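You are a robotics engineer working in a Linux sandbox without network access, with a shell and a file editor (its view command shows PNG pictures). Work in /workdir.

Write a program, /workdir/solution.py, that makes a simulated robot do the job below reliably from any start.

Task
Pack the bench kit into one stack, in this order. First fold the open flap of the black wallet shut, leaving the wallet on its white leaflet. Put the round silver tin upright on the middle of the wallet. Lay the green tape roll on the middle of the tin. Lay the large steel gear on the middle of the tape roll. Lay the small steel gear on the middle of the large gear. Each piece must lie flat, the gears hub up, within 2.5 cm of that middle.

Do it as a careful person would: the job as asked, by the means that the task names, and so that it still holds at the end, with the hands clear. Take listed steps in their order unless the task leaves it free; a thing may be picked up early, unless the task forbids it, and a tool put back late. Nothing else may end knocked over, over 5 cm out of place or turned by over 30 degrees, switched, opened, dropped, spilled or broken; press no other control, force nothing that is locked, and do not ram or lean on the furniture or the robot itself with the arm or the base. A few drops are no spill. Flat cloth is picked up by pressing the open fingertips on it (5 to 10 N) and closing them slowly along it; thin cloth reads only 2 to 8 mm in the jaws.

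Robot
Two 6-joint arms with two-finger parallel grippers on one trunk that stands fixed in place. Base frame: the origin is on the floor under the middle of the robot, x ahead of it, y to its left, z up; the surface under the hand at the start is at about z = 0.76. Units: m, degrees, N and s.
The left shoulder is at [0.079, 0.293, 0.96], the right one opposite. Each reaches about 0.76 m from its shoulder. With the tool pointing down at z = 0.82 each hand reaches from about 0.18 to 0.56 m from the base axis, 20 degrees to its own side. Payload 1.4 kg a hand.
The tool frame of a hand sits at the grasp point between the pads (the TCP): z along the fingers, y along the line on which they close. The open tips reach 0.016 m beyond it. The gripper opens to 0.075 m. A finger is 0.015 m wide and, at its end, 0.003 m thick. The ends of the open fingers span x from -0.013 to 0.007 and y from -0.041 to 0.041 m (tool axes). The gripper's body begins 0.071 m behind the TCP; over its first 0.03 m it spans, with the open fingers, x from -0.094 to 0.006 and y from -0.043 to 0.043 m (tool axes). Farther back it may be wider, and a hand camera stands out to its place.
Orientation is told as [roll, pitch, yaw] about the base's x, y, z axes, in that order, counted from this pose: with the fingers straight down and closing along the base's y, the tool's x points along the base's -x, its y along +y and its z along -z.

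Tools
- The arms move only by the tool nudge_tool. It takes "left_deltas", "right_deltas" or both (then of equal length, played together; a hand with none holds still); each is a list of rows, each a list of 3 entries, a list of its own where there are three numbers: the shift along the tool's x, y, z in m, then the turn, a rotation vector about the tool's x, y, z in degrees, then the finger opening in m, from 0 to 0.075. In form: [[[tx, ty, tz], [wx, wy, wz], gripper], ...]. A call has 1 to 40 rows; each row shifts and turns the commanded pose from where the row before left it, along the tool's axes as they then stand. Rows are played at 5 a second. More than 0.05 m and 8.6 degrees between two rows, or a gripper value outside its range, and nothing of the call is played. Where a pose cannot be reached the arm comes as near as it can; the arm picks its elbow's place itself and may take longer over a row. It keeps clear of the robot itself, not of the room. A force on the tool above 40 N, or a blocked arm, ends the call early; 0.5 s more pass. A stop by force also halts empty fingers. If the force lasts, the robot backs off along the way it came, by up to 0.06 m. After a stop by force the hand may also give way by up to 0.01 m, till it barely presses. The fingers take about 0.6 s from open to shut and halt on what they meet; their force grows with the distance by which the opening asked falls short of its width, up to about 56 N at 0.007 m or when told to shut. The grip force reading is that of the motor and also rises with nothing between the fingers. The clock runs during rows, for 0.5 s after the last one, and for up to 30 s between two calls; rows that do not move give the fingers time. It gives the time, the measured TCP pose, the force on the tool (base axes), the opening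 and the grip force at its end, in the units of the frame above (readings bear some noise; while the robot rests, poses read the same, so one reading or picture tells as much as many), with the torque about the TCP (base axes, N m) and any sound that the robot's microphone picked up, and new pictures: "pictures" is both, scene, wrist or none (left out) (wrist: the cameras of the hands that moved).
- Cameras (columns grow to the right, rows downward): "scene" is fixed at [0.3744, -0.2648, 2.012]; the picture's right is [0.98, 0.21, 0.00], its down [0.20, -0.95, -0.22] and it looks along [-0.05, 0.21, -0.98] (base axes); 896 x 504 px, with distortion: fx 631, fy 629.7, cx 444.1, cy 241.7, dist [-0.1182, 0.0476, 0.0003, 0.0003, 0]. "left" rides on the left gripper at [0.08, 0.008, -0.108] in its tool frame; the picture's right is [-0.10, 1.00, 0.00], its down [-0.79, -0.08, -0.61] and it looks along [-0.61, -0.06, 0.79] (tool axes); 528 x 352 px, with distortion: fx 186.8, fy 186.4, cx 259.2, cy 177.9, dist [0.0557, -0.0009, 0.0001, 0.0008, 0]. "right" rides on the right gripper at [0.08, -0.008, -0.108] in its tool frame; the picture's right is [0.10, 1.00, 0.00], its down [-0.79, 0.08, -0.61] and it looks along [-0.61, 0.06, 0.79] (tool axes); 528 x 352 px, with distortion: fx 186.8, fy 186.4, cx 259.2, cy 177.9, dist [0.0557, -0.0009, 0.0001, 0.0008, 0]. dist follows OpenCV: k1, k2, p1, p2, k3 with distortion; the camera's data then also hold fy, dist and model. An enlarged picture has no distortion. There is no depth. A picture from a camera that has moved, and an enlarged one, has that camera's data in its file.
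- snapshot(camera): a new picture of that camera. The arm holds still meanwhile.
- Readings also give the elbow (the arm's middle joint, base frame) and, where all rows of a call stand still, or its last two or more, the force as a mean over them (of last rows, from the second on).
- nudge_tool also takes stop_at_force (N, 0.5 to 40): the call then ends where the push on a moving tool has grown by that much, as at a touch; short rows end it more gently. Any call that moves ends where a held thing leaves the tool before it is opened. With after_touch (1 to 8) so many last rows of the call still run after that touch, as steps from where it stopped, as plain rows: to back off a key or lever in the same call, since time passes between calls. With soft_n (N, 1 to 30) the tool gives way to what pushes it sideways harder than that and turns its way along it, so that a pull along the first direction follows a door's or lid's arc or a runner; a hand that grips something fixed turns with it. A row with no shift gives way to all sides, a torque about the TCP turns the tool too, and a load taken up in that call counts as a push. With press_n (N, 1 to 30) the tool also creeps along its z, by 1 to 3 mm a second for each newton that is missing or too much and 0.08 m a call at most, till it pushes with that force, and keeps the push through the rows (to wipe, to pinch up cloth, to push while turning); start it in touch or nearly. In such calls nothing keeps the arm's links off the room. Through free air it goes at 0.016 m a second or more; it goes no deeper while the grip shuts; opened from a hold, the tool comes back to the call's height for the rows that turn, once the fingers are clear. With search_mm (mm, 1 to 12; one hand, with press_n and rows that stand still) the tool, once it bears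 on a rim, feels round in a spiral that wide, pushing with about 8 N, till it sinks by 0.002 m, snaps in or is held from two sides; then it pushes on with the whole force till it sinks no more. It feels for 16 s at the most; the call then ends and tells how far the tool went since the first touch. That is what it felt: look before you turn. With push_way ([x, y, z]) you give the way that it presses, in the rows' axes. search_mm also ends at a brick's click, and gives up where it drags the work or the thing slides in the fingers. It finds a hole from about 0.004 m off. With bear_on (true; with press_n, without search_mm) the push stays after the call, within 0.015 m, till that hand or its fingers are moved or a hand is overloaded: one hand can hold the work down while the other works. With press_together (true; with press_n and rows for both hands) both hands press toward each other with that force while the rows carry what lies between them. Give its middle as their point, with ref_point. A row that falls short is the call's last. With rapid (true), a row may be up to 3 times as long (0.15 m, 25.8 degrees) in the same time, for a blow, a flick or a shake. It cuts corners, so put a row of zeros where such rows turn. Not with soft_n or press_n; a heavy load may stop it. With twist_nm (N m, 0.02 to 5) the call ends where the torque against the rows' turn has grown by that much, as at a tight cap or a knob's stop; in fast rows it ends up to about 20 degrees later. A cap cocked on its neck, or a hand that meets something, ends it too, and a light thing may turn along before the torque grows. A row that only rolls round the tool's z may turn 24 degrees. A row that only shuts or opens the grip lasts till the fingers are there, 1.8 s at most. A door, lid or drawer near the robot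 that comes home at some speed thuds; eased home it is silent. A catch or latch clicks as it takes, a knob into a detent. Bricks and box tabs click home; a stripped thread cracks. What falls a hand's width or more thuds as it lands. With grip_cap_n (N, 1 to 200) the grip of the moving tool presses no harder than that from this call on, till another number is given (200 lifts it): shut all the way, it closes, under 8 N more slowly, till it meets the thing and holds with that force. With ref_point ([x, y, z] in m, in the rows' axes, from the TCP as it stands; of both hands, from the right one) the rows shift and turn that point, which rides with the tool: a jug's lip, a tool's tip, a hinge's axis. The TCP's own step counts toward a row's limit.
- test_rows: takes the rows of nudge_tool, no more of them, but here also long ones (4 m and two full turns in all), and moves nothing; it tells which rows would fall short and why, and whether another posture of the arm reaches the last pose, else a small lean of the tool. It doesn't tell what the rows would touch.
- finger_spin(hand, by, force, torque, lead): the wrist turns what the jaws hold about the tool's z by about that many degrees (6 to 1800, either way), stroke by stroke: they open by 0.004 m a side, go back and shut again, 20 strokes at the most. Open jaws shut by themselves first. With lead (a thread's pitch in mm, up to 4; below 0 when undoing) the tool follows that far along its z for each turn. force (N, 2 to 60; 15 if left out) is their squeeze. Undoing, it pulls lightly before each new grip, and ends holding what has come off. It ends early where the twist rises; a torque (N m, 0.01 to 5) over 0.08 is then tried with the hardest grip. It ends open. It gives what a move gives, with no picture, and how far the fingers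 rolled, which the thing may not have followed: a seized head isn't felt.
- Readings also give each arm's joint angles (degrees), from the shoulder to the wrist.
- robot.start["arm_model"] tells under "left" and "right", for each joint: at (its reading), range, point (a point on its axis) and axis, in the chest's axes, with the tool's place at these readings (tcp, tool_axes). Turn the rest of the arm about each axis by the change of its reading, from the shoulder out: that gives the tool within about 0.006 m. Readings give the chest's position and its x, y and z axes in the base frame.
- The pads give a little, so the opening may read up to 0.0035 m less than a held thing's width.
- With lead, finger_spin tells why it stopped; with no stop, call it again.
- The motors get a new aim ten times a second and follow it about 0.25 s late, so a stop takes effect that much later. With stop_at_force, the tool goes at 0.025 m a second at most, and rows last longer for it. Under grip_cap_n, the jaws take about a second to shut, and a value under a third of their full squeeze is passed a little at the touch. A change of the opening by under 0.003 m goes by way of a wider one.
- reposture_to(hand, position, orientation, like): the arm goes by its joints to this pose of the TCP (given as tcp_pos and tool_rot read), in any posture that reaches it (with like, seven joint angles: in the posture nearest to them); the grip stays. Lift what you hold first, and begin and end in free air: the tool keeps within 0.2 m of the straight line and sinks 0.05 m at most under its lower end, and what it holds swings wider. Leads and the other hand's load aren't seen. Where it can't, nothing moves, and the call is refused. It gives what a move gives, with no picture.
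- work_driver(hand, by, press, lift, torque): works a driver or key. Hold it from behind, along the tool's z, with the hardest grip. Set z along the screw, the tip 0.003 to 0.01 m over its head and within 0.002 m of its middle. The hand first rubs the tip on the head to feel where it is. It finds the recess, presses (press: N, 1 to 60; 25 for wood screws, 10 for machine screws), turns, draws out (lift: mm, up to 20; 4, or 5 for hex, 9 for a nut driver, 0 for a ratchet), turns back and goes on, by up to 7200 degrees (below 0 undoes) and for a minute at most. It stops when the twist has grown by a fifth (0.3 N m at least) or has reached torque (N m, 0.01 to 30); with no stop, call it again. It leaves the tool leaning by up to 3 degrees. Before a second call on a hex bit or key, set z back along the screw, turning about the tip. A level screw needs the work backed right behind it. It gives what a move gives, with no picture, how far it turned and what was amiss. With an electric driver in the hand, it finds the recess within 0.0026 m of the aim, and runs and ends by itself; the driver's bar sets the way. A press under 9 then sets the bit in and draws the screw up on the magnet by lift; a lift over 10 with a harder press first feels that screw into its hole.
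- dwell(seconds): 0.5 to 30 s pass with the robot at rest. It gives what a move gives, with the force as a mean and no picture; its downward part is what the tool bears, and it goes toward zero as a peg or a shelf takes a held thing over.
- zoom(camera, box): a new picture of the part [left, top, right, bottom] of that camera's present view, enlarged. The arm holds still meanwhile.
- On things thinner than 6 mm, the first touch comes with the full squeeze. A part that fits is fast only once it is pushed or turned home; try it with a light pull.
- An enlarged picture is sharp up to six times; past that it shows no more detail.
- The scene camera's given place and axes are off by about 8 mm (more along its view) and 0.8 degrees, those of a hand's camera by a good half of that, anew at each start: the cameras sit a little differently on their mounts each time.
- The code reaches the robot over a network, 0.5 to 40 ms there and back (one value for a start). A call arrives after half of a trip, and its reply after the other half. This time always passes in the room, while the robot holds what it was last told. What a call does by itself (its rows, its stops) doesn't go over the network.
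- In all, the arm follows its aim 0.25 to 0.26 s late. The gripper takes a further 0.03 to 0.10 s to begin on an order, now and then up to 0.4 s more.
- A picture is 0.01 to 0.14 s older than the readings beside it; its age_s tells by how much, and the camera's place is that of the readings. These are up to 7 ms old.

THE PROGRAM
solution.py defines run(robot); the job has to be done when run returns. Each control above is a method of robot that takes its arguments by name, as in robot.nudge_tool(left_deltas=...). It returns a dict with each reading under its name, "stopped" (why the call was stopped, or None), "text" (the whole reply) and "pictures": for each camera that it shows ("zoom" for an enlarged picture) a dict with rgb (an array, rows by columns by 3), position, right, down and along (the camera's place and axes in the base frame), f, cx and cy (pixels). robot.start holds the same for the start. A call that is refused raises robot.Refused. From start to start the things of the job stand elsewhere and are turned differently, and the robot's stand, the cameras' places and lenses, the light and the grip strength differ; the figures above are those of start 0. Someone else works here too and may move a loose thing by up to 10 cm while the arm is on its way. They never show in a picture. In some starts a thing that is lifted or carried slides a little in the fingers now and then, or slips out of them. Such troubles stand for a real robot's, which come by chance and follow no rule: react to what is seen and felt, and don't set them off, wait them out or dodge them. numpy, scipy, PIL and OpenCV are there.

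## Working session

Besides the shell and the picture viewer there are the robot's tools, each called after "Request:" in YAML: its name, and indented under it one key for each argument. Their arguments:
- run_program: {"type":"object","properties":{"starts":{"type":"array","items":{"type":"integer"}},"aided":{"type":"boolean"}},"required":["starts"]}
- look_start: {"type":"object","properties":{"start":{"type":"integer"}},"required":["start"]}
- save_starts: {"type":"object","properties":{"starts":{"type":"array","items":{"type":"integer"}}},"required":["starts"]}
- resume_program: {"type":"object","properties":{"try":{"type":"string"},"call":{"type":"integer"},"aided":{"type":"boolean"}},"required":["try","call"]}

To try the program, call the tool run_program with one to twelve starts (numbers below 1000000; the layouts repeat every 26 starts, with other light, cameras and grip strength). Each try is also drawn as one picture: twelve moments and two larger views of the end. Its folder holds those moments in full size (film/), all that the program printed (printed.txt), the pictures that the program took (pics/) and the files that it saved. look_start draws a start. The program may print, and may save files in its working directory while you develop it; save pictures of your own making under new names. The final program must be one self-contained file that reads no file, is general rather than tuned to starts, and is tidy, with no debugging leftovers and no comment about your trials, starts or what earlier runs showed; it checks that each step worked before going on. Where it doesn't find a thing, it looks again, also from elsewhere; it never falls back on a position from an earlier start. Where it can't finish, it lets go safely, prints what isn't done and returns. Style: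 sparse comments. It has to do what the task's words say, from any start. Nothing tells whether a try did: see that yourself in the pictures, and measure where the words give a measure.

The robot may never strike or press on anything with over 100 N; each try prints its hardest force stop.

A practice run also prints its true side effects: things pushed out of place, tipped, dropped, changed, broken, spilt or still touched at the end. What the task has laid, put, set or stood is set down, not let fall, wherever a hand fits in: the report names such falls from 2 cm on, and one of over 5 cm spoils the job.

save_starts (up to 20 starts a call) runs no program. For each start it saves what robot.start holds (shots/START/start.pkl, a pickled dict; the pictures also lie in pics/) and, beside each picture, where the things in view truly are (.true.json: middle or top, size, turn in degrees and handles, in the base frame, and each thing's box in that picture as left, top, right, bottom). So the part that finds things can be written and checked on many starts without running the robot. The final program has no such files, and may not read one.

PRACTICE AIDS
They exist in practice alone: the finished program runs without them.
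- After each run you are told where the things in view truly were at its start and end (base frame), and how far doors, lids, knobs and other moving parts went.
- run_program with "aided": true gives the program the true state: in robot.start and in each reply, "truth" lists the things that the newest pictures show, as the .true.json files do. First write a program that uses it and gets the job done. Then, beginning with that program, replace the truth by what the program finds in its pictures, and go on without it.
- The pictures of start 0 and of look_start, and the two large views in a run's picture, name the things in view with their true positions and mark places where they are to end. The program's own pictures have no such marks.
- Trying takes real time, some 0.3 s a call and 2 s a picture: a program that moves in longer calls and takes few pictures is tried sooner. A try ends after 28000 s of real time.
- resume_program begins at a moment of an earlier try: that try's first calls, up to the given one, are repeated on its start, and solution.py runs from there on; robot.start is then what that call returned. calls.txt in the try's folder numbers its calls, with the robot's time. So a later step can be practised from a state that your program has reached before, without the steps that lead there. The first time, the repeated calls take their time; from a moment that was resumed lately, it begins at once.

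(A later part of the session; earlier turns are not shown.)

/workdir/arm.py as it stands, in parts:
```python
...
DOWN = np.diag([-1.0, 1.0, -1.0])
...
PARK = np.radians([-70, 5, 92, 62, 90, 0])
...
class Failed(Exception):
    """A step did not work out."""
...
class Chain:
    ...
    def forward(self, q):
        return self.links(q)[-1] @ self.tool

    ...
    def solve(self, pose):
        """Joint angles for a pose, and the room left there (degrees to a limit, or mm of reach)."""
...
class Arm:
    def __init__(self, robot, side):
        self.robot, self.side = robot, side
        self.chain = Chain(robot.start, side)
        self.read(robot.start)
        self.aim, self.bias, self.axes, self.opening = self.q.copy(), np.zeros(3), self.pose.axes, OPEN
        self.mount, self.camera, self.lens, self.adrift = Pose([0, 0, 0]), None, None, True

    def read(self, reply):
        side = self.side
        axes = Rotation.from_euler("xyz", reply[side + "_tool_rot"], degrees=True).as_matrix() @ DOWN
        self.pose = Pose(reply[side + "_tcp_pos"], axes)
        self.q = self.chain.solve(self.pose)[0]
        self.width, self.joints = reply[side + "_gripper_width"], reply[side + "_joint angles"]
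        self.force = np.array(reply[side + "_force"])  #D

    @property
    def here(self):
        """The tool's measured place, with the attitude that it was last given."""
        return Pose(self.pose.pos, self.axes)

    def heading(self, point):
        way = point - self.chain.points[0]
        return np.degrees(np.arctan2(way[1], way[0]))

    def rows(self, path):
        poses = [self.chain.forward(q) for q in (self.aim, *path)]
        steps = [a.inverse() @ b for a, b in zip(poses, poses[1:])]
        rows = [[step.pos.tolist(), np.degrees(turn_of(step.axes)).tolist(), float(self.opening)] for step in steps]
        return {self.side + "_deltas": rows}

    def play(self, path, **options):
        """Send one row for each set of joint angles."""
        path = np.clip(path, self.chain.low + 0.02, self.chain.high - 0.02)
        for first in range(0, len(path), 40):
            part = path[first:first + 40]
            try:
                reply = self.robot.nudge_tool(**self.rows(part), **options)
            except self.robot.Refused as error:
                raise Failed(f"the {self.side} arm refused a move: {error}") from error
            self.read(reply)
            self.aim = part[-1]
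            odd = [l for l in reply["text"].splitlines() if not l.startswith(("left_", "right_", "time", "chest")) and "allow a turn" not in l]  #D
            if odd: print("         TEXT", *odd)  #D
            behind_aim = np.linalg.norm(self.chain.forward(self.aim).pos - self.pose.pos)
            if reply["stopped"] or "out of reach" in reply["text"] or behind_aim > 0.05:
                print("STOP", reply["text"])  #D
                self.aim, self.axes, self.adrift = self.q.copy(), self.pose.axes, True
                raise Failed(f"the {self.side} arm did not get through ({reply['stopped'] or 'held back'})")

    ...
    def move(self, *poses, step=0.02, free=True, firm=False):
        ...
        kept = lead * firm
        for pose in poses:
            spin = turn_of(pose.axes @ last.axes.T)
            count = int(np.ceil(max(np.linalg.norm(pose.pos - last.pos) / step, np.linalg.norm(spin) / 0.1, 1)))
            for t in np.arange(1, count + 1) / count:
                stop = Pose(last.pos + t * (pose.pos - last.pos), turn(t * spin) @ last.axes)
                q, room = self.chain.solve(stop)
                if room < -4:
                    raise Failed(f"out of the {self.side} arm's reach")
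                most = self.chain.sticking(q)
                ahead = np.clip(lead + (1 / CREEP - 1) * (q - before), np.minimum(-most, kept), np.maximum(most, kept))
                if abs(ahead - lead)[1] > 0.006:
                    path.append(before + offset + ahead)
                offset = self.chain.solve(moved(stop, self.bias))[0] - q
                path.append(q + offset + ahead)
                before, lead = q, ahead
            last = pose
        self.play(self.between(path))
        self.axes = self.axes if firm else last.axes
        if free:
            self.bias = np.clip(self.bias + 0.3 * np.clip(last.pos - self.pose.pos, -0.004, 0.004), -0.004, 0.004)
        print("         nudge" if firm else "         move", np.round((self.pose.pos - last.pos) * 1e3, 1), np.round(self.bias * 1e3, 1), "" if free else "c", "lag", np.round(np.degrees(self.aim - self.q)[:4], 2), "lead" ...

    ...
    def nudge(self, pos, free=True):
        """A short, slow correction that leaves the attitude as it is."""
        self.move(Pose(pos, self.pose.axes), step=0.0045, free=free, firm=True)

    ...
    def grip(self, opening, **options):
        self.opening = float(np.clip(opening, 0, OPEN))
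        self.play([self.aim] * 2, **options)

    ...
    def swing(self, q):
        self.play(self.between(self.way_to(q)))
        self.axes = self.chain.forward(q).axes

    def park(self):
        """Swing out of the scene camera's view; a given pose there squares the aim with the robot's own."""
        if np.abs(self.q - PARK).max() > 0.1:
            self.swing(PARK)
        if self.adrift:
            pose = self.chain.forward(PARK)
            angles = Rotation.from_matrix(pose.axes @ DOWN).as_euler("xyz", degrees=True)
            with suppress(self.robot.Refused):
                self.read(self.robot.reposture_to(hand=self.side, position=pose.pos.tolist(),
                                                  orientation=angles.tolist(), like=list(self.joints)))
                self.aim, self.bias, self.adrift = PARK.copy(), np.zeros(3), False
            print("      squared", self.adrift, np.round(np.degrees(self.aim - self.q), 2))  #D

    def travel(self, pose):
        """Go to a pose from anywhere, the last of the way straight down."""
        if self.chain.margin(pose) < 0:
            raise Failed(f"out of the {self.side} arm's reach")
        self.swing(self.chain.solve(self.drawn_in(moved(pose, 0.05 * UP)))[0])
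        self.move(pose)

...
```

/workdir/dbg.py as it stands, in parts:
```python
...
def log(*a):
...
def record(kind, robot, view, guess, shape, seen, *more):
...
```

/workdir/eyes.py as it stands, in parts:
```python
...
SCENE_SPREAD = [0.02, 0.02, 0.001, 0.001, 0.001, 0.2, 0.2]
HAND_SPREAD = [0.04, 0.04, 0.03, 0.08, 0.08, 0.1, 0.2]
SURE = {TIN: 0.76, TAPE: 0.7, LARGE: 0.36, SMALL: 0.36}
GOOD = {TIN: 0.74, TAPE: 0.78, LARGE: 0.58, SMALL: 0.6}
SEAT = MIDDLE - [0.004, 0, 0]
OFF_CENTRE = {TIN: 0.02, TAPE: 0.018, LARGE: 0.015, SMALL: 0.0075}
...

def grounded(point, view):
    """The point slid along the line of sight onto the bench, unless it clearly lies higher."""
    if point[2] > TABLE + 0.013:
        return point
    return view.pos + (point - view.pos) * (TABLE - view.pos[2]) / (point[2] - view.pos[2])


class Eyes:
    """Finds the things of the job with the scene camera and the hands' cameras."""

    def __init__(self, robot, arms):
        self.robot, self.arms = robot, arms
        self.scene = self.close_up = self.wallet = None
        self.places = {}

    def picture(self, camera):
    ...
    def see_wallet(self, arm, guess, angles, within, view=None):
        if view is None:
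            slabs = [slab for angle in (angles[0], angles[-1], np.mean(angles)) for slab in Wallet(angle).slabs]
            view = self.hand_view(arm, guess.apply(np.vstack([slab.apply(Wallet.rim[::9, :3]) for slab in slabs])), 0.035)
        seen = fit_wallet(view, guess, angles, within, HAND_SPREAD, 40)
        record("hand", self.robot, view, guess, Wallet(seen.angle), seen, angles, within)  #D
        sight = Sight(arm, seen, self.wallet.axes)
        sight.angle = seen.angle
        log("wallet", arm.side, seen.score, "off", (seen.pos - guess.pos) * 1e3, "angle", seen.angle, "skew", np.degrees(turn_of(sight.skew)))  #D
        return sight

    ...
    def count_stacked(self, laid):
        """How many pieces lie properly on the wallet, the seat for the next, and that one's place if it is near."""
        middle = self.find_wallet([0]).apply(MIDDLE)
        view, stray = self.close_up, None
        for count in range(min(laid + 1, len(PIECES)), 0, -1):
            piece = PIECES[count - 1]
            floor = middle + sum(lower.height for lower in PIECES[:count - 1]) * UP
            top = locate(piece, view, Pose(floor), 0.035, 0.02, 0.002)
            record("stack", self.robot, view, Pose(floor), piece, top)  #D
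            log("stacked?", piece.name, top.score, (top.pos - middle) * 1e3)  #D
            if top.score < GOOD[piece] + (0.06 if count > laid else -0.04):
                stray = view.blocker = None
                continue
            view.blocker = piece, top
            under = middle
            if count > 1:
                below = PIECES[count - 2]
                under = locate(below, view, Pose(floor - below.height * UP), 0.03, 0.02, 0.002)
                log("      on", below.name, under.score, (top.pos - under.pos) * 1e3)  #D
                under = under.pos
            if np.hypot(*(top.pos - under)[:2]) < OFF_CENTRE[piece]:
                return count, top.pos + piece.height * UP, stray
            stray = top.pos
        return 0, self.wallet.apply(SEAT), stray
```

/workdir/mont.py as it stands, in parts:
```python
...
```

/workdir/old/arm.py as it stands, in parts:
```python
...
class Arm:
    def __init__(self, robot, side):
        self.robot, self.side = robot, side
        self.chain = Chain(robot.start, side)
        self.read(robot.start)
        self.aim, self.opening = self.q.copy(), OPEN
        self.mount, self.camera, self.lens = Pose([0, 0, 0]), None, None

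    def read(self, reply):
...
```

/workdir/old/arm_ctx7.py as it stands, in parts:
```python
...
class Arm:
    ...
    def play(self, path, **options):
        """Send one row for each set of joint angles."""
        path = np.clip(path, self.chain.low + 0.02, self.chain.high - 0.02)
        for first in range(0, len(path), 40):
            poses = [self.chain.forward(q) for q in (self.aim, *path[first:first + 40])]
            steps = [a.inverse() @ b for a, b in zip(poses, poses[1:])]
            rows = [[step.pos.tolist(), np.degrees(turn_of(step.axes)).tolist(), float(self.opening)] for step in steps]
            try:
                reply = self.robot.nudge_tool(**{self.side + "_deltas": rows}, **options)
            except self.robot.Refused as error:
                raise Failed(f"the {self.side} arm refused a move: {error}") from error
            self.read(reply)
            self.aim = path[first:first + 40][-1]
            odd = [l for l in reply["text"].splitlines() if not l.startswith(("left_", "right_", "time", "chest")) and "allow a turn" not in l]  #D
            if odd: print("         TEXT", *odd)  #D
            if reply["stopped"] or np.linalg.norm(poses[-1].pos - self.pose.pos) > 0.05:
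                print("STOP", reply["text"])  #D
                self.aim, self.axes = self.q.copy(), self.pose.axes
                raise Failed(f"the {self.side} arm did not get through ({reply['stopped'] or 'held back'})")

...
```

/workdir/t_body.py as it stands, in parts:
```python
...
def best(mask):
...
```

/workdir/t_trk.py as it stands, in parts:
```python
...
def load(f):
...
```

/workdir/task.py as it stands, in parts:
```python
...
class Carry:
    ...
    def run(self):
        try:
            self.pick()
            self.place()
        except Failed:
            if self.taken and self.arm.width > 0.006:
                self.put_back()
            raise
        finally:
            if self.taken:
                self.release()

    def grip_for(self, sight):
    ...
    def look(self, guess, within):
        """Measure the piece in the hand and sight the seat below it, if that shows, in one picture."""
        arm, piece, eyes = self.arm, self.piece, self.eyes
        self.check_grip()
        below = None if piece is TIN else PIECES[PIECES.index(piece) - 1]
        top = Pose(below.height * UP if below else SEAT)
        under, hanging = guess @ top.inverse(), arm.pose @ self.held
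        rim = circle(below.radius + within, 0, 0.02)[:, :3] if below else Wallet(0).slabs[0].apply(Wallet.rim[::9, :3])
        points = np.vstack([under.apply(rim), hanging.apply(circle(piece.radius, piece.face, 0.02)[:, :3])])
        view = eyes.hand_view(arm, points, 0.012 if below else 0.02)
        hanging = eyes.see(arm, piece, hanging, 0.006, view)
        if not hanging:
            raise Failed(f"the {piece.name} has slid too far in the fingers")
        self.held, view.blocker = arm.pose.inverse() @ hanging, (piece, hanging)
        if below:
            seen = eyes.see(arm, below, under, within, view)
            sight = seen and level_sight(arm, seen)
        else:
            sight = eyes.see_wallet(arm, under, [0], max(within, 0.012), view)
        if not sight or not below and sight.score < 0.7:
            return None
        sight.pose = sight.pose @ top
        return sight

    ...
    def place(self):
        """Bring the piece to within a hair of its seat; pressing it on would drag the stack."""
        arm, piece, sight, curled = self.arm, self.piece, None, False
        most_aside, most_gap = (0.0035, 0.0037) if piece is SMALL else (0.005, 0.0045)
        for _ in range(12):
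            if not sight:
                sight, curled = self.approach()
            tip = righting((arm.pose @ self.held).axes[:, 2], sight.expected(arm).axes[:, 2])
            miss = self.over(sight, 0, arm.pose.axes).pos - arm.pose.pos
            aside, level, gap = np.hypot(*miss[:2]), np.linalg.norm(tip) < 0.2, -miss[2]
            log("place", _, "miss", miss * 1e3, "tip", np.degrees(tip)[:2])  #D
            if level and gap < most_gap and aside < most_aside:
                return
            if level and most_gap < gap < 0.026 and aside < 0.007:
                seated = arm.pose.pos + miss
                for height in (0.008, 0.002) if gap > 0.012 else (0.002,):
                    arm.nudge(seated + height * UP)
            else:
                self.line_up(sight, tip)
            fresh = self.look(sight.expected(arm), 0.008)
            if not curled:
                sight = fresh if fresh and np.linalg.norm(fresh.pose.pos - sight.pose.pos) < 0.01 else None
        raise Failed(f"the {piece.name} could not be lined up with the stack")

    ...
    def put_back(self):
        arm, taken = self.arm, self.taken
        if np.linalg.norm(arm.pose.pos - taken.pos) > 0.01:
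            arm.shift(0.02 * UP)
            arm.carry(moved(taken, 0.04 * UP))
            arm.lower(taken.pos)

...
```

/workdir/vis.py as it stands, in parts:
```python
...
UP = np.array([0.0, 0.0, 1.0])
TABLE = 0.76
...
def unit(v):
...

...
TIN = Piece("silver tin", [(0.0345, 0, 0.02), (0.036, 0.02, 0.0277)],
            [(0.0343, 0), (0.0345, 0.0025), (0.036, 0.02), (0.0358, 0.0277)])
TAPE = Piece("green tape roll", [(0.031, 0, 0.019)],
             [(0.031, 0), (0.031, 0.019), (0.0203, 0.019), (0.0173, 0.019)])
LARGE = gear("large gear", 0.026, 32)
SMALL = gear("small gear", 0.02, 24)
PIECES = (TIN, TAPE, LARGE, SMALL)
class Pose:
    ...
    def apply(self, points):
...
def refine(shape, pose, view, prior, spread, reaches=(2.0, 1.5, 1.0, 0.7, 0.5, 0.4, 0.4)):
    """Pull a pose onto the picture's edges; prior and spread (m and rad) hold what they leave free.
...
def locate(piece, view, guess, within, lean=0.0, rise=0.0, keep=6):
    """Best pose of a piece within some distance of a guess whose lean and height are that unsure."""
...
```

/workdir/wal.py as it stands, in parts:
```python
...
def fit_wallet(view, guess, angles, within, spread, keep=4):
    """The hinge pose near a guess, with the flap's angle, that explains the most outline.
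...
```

View /workdir/runs/032_start3/film.png

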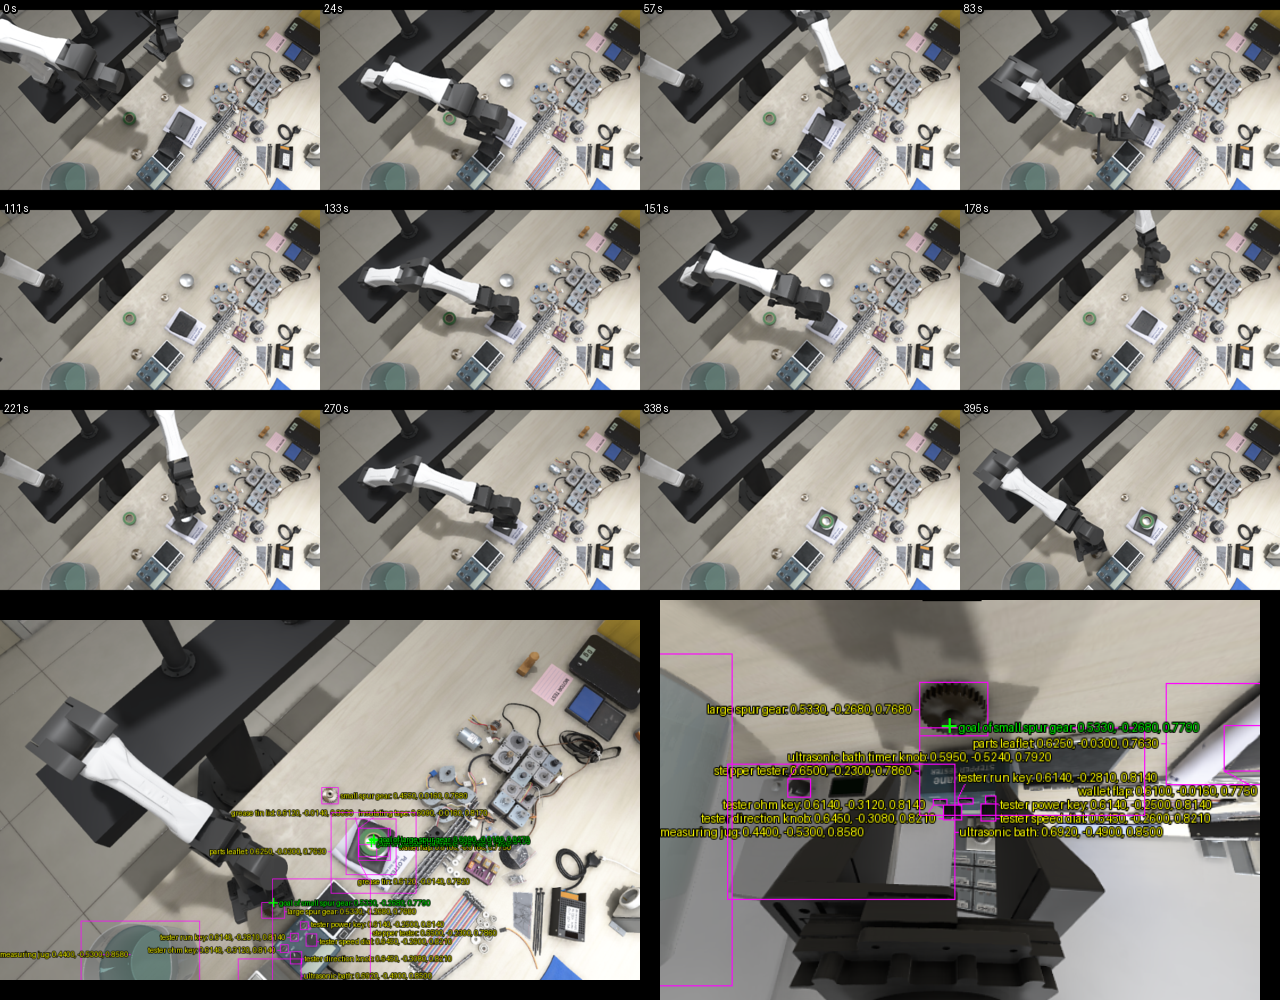

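```bash
cd /workdir && ls runs/032_start3/*.jpg | xargs -n1 basename | tr '\n' ' '; grep -n "gripper_width\|gripper_force" runs/032_start3/log.txt | head; grep -n reposture -B1 runs/032_start3/calls.txt; sed -n 140,166p runs/032_start3/log.txt | grep "^see"
```

```text
d01_scene.jpg d02_hand.jpg d03_hand.jpg d04_hand.jpg d05_peekoutside.jpg d06_peekunder.jpg d07_peekleave.jpg d08_scene.jpg d09_hand.jpg d10_scene.jpg d11_hand.jpg d12_scene.jpg d13_stack.jpg d14_piece.jpg d15_piece.jpg d16_scene.jpg d17_stack.jpg d18_piece.jpg d19_piece.jpg d20_piece.jpg d21_hand.jpg d22_piece.jpg d23_hand.jpg d24_piece.jpg d25_hand.jpg d26_piece.jpg d27_hand.jpg d28_piece.jpg d29_hand.jpg d30_piece.jpg d31_hand.jpg d32_piece.jpg d33_hand.jpg d34_scene.jpg d35_stack.jpg d36_stack.jpg d37_piece.jpg d38_piece.jpg d39_piece.jpg d40_piece.jpg d41_piece.jpg d42_piece.jpg d43_piece.jpg d44_piece.jpg d45_piece.jpg d46_piece.jpg d47_piece.jpg d48_piece.jpg d49_piece.jpg d50_piece.jpg d51_scene.jpg d52_stack.jpg d53_stack.jpg d54_piece.jpg d55_piece.jpg d56_piece.jpg d57_piece.jpg d58_piece.jpg d59_piece.jpg d60_piece.jpg d61_piece.jpg d62_piece.jpg d63_piece.jpg d64_piece.jpg d65_piece.jpg d66_piece.jpg d67_piece.jpg d68_scene.jpg d69_stack.jpg d70_stack.jpg d71_piece.jpg d72_piece.jpg d73_piece.jpg d74_piece.jpg d75_piece.jpg d76_piece.jpg d77_piece.jpg d78_piece.jpg d79_piece.jpg d80_piece.jpg d81_piece.jpg d82_piece.jpg d83_piece.jpg d84_piece.jpg d85_piece.jpg d86_piece.jpg d87_piece.jpg d88_piece.jpg d89_piece.jpg d90_piece.jpg d91_piece.jpg d92_piece.jpg d93_piece.jpg d94_piece.jpg d95_piece.jpg d96_piece.jpg d97_piece.jpg d98_piece.jpg 93:left_gripper_width: 0.0293
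94:left_gripper_force: 0.1
101:right_gripper_width: 0.0
102:right_gripper_force: 36.0
1-1 5.4 s nudge_tool
2:2 6.1 s reposture_to
3-3 12.6 s nudge_tool
4:4 13.3 s reposture_to
--
111-111 195.6 s nudge_tool
112:112 196.3 s reposture_to
see silver tin 0.894 off [ 0.3  0.1 -1. ] lean [0.7 1.1]
see silver tin 0.91 off [-0.023 -0.269  0.051] lean [0.7 1.4]
see silver tin 0.901 off [-0.197  0.188 -0.14 ] lean [1.  1.6]
see silver tin 0.84 off [ 1.  -1.2 -0.6] lean [-0.7   -0.648]
see silver tin 0.877 off [-0.696  0.224  0.474] lean [ 1.7 -0.2]
see silver tin 0.89 off [0.378 0.165 0.105] lean [ 1.9 -0.5]
```

```bash
cd /workdir && python3 mont.py 3 520 runs/032_start3/d{21,23,25,27,29,34}_*.jpg
```

```text
(no output)
```

View /workdir/m.png

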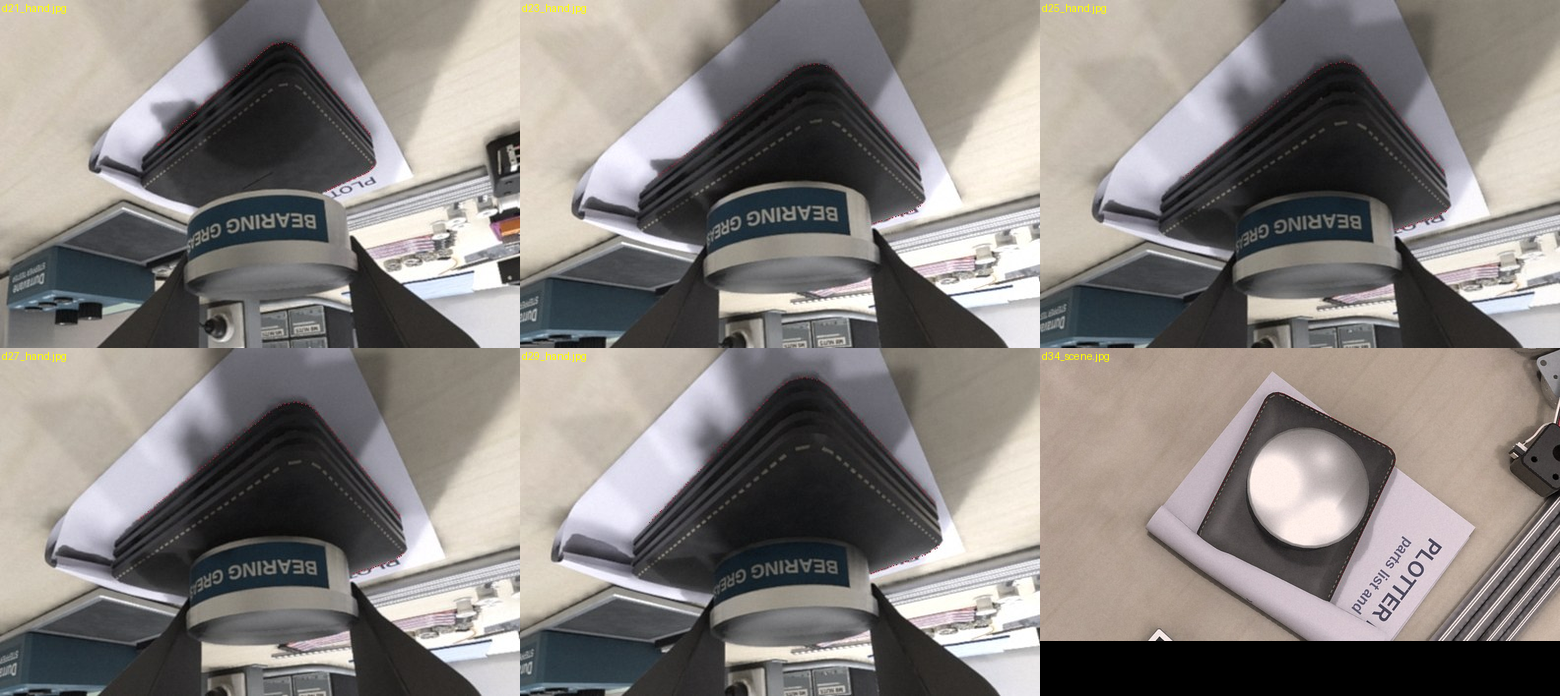

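```bash
cd /workdir && grep -E "^place|PLAN|stacked|scene wallet|^wallet|   on " runs/032_start2/log.txt | sed -n 10,62p | cut -c1-150; ls runs/032_start2/*stack.jpg runs/032_start2/*scene.jpg | xargs -n1 basename | tr '\n' ' '
```

```text
stacked? silver tin 0.381 [  6.9 -27.8   0. ]
PLAN silver tin right 0.0 27 27
wallet right 0.999 off [ 8.6 12.7  6. ] angle 0.0 skew [-0.136  0.192  0.451]
place 0 miss [  9.7  15.8 -39.9] tip [0.499 0.922]
wallet right 0.996 off [-2.3  3.2 -1.7] angle 0.0 skew [-0.2  1.2  0.4]
place 1 miss [  1.5   3.4 -15.4] tip [ 0.9 -2.8]
wallet right 0.988 off [ 0.987  0.14  -0.493] angle 0.0 skew [0.1 2.4 1. ]
place 2 miss [-1.3  0.3 -6.9] tip [ 0.9 -4. ]
wallet right 1.0 off [-1.4 -3.6  6.2] angle 0.0 skew [ 1.2  2.8 -0.3]
place 3 miss [-3.  -5.7  2.8] tip [-0.7 -3.5]
wallet right 1.0 off [ 1.2  3.5 -1.5] angle 0.0 skew [ 0.9  3.2 -0.8]
place 4 miss [  3.3   5.  -16.9] tip [ 0.661 -0.827]
wallet right 1.0 off [ 0.4 -2.1 -0.8] angle 0.0 skew [ 1.2  3.8 -0.2]
place 5 miss [-2.8 -2.6 -0.4] tip [ 0.4 -1.9]
scene wallet 0.774 [ 0.532 -0.065  0.771] yaw -55.3 angle 0.0
stacked? green tape roll 0.367 [-26.6 -13.6  27.6]
stacked? silver tin 0.678 [-3.1  6.9 -1.1]
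PLAN silver tin left 30.0 24 24
wallet left 0.99 off [9.4 7.1 2.4] angle 0.0 skew [-0.7  1.2  0.6]
place 0 miss [  7.8   6.8 -43.8] tip [ 2.1 -1.3]
wallet left 1.0 off [-0.263 -0.387 -0.497] angle 0.0 skew [-1.1  1.7  0.6]
place 1 miss [  2.   -1.3 -15.8] tip [ 0.1 -2.3]
wallet left 0.991 off [-1.8 -2.5 -1. ] angle 0.0 skew [-2.   1.1  1. ]
place 2 miss [-1.1 -2.  -0.8] tip [-0.048 -0.992]
scene wallet 0.749 [ 0.531 -0.065  0.771] yaw -55.6 angle 0.0
stacked? green tape roll 0.356 [-20.5 -17.9  27.7]
stacked? silver tin 0.699 [-1.5  4.6 -1.2]
PLAN silver tin left -60.0 27 27
wallet left 0.992 off [9.  5.5 2.2] angle 0.0 skew [-1.1  1.6  0.6]
place 0 miss [  8.4   3.4 -45. ] tip [ 0.042 -0.741]
wallet left 0.99 off [ 1.4  1.6 -1.5] angle 0.0 skew [-1.5  1.8  0.5]
place 1 miss [  3.9  -0.4 -14. ] tip [-0.5 -1.5]
wallet left 0.99 off [ 0.518 -0.967 -0.407] angle 0.0 skew [-2.1  1.4  0.5]
place 2 miss [-0.1 -0.6 -1.1] tip [ 0.1 -1.4]
scene wallet 0.772 [ 0.532 -0.065  0.771] yaw -55.4 angle 0.0
stacked? green tape roll 0.352 [-27.5 -13.1  27.6]
stacked? silver tin 0.692 [-2.8  6.1 -1.1]
PLAN silver tin right -45.0 27 27
wallet right 1.0 off [ 9.8 14.3  4.5] angle 0.0 skew [ 0.248  0.156 -0.159]
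place 0 miss [ 12.   16.4 -45.1] tip [ 0.093 -0.754]
wallet right 0.996 off [-3.   1.5  0.3] angle 0.0 skew [ 0.373  0.662 -0.697]
place 1 miss [ -1.8   1.3 -14.7] tip [-0.  -1.5]
wallet right 1.0 off [0.5 0.2 1. ] angle 0.0 skew [ 0.7  1.1 -1.3]
place 2 miss [-0.817 -0.316 -0.646] tip [ 1.1 -2.6]
scene wallet 0.788 [ 0.534 -0.064  0.771] yaw -53.6 angle 0.0
stacked? green tape roll 0.349 [-15.4  -9.3  27.9]
stacked? silver tin 0.705 [-2.3  3.4 -1. ]
PLAN green tape roll right 0.0 24 24
place 0 miss [ -1.6   8.  -43.8] tip [ 0.9 -4.2]
place 1 miss [  1.1   2.8 -13.1] tip [ 1.2 -1.2]
place 2 miss [-3.3 -1.5 -2.3] tip [ 1.  -0.8]
scene wallet 0.77 [ 0.534 -0.065  0.771] yaw -53.3 angle 0.0
stacked? large gear 0.267 [ 29.4 -19.7  46.6]
d01_scene.jpg d08_scene.jpg d10_scene.jpg d12_scene.jpg d13_stack.jpg d28_scene.jpg d29_stack.jpg d30_stack.jpg d39_scene.jpg d40_stack.jpg d41_stack.jpg d50_scene.jpg d51_stack.jpg d52_stack.jpg d61_scene.jpg d62_stack.jpg d63_stack.jpg d72_scene.jpg d73_stack.jpg d74_stack.jpg d83_scene.jpg d84_stack.jpg d85_stack.jpg d94_scene.jpg d95_stack.jpg 
```

```bash
cd /workdir && python3 mont.py 2 760 runs/032_start2/d30_stack.jpg runs/032_start2/d28_scene.jpg runs/032_start2/d{21,23}_*.jpg; grep -h "stacked? silver" runs/0{25,27,32}_start*/log.txt | awk '{print $4}' | sort -n | tr '\n' ' '; for p in "green tape" "large gear" "small gear"; do echo; echo $p;  grep -h "stacked? $p" runs/0{25,27,32}_start*/log.txt | sed 's/roll//' | awk '{print $4}' | sort -n | tr '\n' ' '; done
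```

```text
0.343 0.347 0.358 0.363 0.381 0.382 0.412 0.431 0.437 0.462 0.493 0.493 0.678 0.692 0.699 0.705 0.708 0.722 0.723 0.726 0.768 0.789 0.796 0.804 0.835 0.864 0.866 0.882 0.883 0.889 0.899 0.999 
green tape
0.322 0.336 0.345 0.349 0.349 0.351 0.352 0.356 0.356 0.357 0.365 0.367 0.382 0.935 0.948 0.954 0.954 0.956 0.957 0.959 0.96 0.963 0.964 0.969 0.969 0.974 0.978 
large gear
0.0 0.0 0.0 0.0 0.226 0.23 0.235 0.263 0.267 0.27 0.699 0.706 0.706 0.715 0.807 0.866 0.867 0.873 0.873 0.875 0.877 0.878 0.9 
small gear
0.453 0.46 0.464 0.468 0.491 0.492 0.502 0.505 0.508 0.513 0.52 0.54 0.731 0.806 0.821 0.853 0.866 
```

View /workdir/m.png

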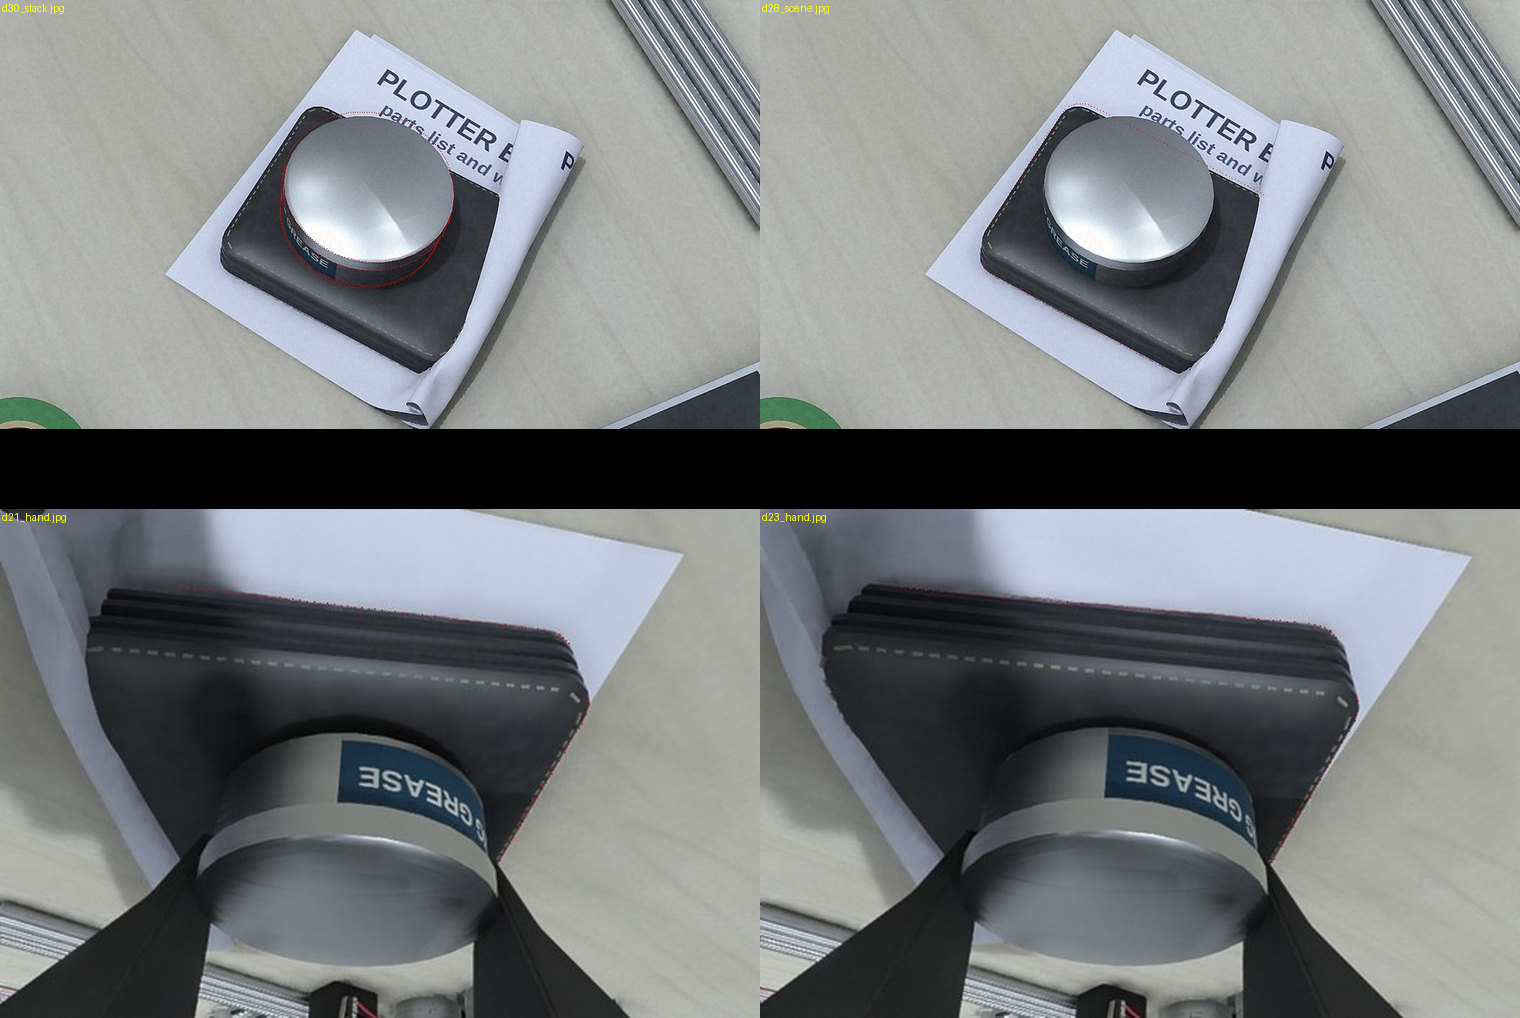

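```bash
cd /workdir && cat > t_scale.py <<'EOF'
import pickle,glob,sys
from eyes import *
P={p.name:p for p in PIECES}
for d in sorted(glob.glob('runs/0[23][257]_start*')):
    out=[]; seen_=set()
    for f in sorted(glob.glob(d+'/r*_stack.pkl')):
        kind,view,guess,name,seen,more=pickle.load(open(f,'rb'))
        if seen.score<0.6 or name in seen_: continue
        seen_.add(name); view.blocker=None
        p=P[name]
        a=locate(p,view,guess,0.035,0.02,0.002)
        sight=unit(a.pos-view.pos); best=None
        for dz in np.arange(-0.045,0.046,0.015):
            g=Pose(a.pos+sight*dz/sight[2],a.axes)
            b=refine(p,g,view,g,[0.05,0.05,0.01,0.01,0.01,1.0],(1.0,0.8,0.7,0.6,0.5,0.4,0.4))
            if best is None or b.score>best.score: best=b
        out.append('%s %.2f->%.2f dz %.0f'%(name.split()[0],a.score,best.score,(best.pos[2]-guess.pos[2])*1e3))
    if out: print(d,' | '.join(out),flush=True)
EOF
python3 t_scale.py
```

```text
runs/025_start0 silver 0.88->0.89 dz -13 | green 0.95->0.96 dz 12 | large 0.87->0.87 dz -1
runs/025_start11 silver 0.80->0.80 dz -2 | green 0.97->0.97 dz 5 | large 0.81->0.81 dz -5
runs/025_start2 silver 0.72->0.87 dz -23
runs/025_start4 silver 0.79->0.80 dz -3 | green 0.98->0.98 dz 9
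runs/025_start5 silver 0.90->0.91 dz -5 | green 0.96->0.96 dz 3 | large 0.88->0.88 dz -2
runs/027_start0 large 0.87->0.87 dz 0 | silver 0.87->0.87 dz -0 | green 0.96->0.96 dz 13
runs/027_start17 silver 0.88->0.97 dz -5 | green 0.96->0.96 dz 6 | large 0.88->0.88 dz -1 | small 0.85->0.87 dz -9
runs/027_start2 silver 0.77->0.83 dz -20 | green 0.96->0.97 dz -11 | large 0.71->0.73 dz -16
runs/027_start7 silver 1.00->1.00 dz -6 | green 0.94->0.94 dz 10 | large 0.90->0.90 dz -3 | small 0.87->0.87 dz -9
runs/032_start0 silver 0.86->0.87 dz -30 | green 0.95->0.96 dz 13 | large 0.87->0.87 dz -0 | small 0.82->0.82 dz 1
runs/032_start2 silver 0.68->0.81 dz -22 | green 0.97->0.98 dz -9 | large 0.72->0.74 dz -14 | small 0.73->0.75 dz -18
runs/032_start3 silver 0.89->0.89 dz -1 | green 0.96->0.97 dz 13
runs/032_start8 silver 0.83->1.00 dz -33 | green 0.95->0.95 dz 0 | large 0.88->0.89 dz -15 | small 0.81->0.82 dz -27
```

```bash
cd /workdir && python3 - <<'EOF'
s=open('arm.py').read()
s=s.replace('''        self.mount, self.camera, self.lens, self.adrift = Pose([0, 0, 0]), None, None, True
''','''        self.mount, self.camera, self.lens = Pose([0, 0, 0]), None, None
''')
s=s.replace("self.aim, self.axes, self.adrift = self.q.copy(), self.pose.axes, True","self.aim, self.axes = self.q.copy(), self.pose.axes")
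old=s[s.index('    def park(self'):s.index('    def travel(')]
new='''    @property
    def parked(self):
        return np.abs(self.q - PARK).max() < 0.1

    def park(self):
        if not self.parked:
            self.swing(PARK)

    def square(self):
        """Give the parking pose outright, since any stop shifts the robot's aim for both arms."""
        pose = self.chain.forward(PARK)
        angles = Rotation.from_matrix(pose.axes @ DOWN).as_euler("xyz", degrees=True)
        with suppress(self.robot.Refused):
            self.read(self.robot.reposture_to(hand=self.side, position=pose.pos.tolist(),
                                              orientation=angles.tolist(), like=list(self.joints)))
            self.aim, self.bias = PARK.copy(), np.zeros(3)

'''
s=s.replace(old,new)
s=s.replace('''            raise Failed(f"out of the {self.side} arm's reach")
        self.swing(self.chain.solve(''','''            raise Failed(f"out of the {self.side} arm's reach")
        if self.parked:
            self.square()
        self.swing(self.chain.solve(''')
s=s.replace("self.bias = np.clip(self.bias + 0.3 * np.clip(last.pos - self.pose.pos, -0.004, 0.004), -0.004, 0.004)",
            "self.bias = np.clip(self.bias + 0.35 * np.clip(last.pos - self.pose.pos, -0.006, 0.006), -0.008, 0.008)")
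s=s.replace('''print("STOP", reply["text"])  #D''','''print("STOP", reply["time"], self.width)  #D''')
open('arm.py','w').write(s)

s=open('eyes.py').read()
s=s.replace('''HAND_SPREAD = [0.04, 0.04, 0.03, 0.08, 0.08, 0.1, 0.2]
''','''HAND_SPREAD = [0.04, 0.04, 0.03, 0.08, 0.08, 0.1, 0.2]
AGAIN_SPREAD = [0.003, 0.003, 0.0015, 0.008, 0.008, 0.02, 0.2]
''')
s=s.replace('''SEAT = MIDDLE''','''STACKED = {TIN: 0.6, TAPE: 0.7, LARGE: 0.5, SMALL: 0.645}
SEAT = MIDDLE''')
s=s.replace("seen = fit_wallet(view, guess, angles, within, HAND_SPREAD, 40)","seen = fit_wallet(view, guess, angles, within, *((HAND_SPREAD, 40) if within > 0.01 else (AGAIN_SPREAD, 8)))")
old=s[s.index('def grounded('):s.index('class Eyes')]
new='''def at_height(point, view, height):
    """The point slid along the line of sight, along which the scene camera tells little."""
    return view.pos + (point - view.pos) * (height - view.pos[2]) / (point[2] - view.pos[2])


def grounded(point, view):
    """The point on the bench, unless it clearly lies higher."""
    return point if point[2] > TABLE + 0.013 else at_height(point, view, TABLE)


'''
s=s.replace(old,new)
old=s[s.index('            top = locate(piece, view, Pose(floor), 0.035'):]
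new='''            top = locate(piece, view, Pose(floor), 0.035, 0.02, 0.008)
            record("stack", self.robot, view, Pose(floor), piece, top)  #D
            foot = at_height(top.pos, view, floor[2])
            log("stacked?", piece.name, top.score, (foot - middle) * 1e3)  #D
            if top.score < STACKED[piece]:
                stray = view.blocker = None
                continue
            view.blocker = piece, top
            under = middle
            if count > 1:
                below = PIECES[count - 2]
                under = locate(below, view, Pose(floor - below.height * UP), 0.03, 0.02, 0.008)
                log("      on", below.name, under.score, (foot - at_height(under.pos, view, floor[2] - below.height)) * 1e3)  #D
                under = at_height(under.pos, view, floor[2] - below.height)
            if np.hypot(*(foot - under)[:2]) < OFF_CENTRE[piece]:
                return count, foot + piece.height * UP, stray
            stray = foot
        return 0, self.wallet.apply(SEAT), stray
'''
s=s.replace(old,new)
open('eyes.py','w').write(s)

s=open('task.py').read()
s=s.replace("sight = eyes.see_wallet(arm, under, [0], max(within, 0.012), view)","sight = eyes.see_wallet(arm, under, [0], within, view)")
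s=s.replace('''        most_aside, most_gap = (0.0035, 0.0037) if piece is SMALL else (0.005, 0.0045)
''','''        most_aside, most_gap = {TIN: (0.006, 0.0045), SMALL: (0.0035, 0.0027)}.get(piece, (0.005, 0.0035))
''')
s=s.replace('''                    arm.nudge(seated + height * UP)
''','''                    arm.nudge(seated + height * UP)
                most_gap = min(most_gap + 0.0012, 0.009)
''')
s=s.replace('''            if self.taken and self.arm.width > 0.006:
                self.put_back()
            raise''','''            if self.taken:
                self.put_back()
            raise''')
s=s.replace('''        arm, taken = self.arm, self.taken
        if np.linalg.norm(arm.pose.pos - taken.pos) > 0.01:''','''        arm, taken = self.arm, self.taken
        arm.grip(0)
        if arm.width > 0.006 and np.linalg.norm(arm.pose.pos - taken.pos) > 0.01:''')
open('task.py','w').write(s)
EOF
python3 -c "import task"; cat > t_stk.py <<'EOF'
import pickle,glob,sys,collections
from eyes import *
P={p.name:p for p in PIECES}
R=collections.defaultdict(list)
for d in sorted(glob.glob('runs/0[23][257]_start*')):
    for f in sorted(glob.glob(d+'/r*_stack.pkl')):
        kind,view,guess,name,seen,more=pickle.load(open(f,'rb'))
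        view.blocker=None
        a=locate(P[name],view,guess,0.035,0.02,0.008)
        R[name].append((round(seen.score,2),round(a.score,2)))
for k,v in R.items(): print(k,sorted(v))
EOF
time python3 t_stk.py
```

```text
silver tin [(0.34, 0.35), (0.35, 0.35), (0.36, 0.36), (0.36, 0.36), (0.38, 0.38), (0.38, 0.39), (0.41, 0.41), (0.43, 0.44), (0.44, 0.44), (0.46, 0.46), (0.49, 0.5), (0.49, 0.5), (0.68, 0.79), (0.69, 0.79), (0.7, 0.76), (0.7, 0.82), (0.71, 0.82), (0.72, 0.73), (0.72, 0.85), (0.73, 0.85), (0.77, 0.82), (0.79, 0.79), (0.8, 0.74), (0.8, 0.8), (0.83, 0.99), (0.86, 0.86), (0.87, 0.87), (0.88, 0.88), (0.88, 0.98), (0.89, 0.83), (0.9, 0.91), (1.0, 1.0)]
green tape roll [(0.32, 0.33), (0.34, 0.34), (0.35, 0.35), (0.35, 0.35), (0.35, 0.35), (0.35, 0.35), (0.35, 0.36), (0.36, 0.36), (0.36, 0.36), (0.36, 0.36), (0.36, 0.37), (0.37, 0.37), (0.38, 0.39), (0.94, 0.94), (0.95, 0.95), (0.95, 0.96), (0.95, 0.96), (0.96, 0.96), (0.96, 0.96), (0.96, 0.96), (0.96, 0.97), (0.96, 0.97), (0.96, 0.97), (0.97, 0.97), (0.97, 0.97), (0.97, 0.98), (0.98, 0.98)]
large gear [(0.0, 0.0), (0.0, 0.0), (0.0, 0.0), (0.0, 0.0), (0.23, 0.23), (0.23, 0.23), (0.23, 0.23), (0.26, 0.27), (0.27, 0.26), (0.27, 0.27), (0.7, 0.72), (0.71, 0.72), (0.71, 0.72), (0.72, 0.73), (0.81, 0.81), (0.87, 0.87), (0.87, 0.87), (0.87, 0.87), (0.87, 0.87), (0.88, 0.88), (0.88, 0.88), (0.88, 0.89), (0.9, 0.9)]
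small gear [(0.45, 0.46), (0.46, 0.46), (0.46, 0.46), (0.47, 0.47), (0.49, 0.49), (0.49, 0.49), (0.5, 0.5), (0.51, 0.5), (0.51, 0.51), (0.51, 0.51), (0.52, 0.52), (0.54, 0.54), (0.73, 0.74), (0.81, 0.81), (0.82, 0.82), (0.85, 0.86), (0.87, 0.87)]
real	0m15.547s
user	0m15.171s
sys	0m0.629s
```

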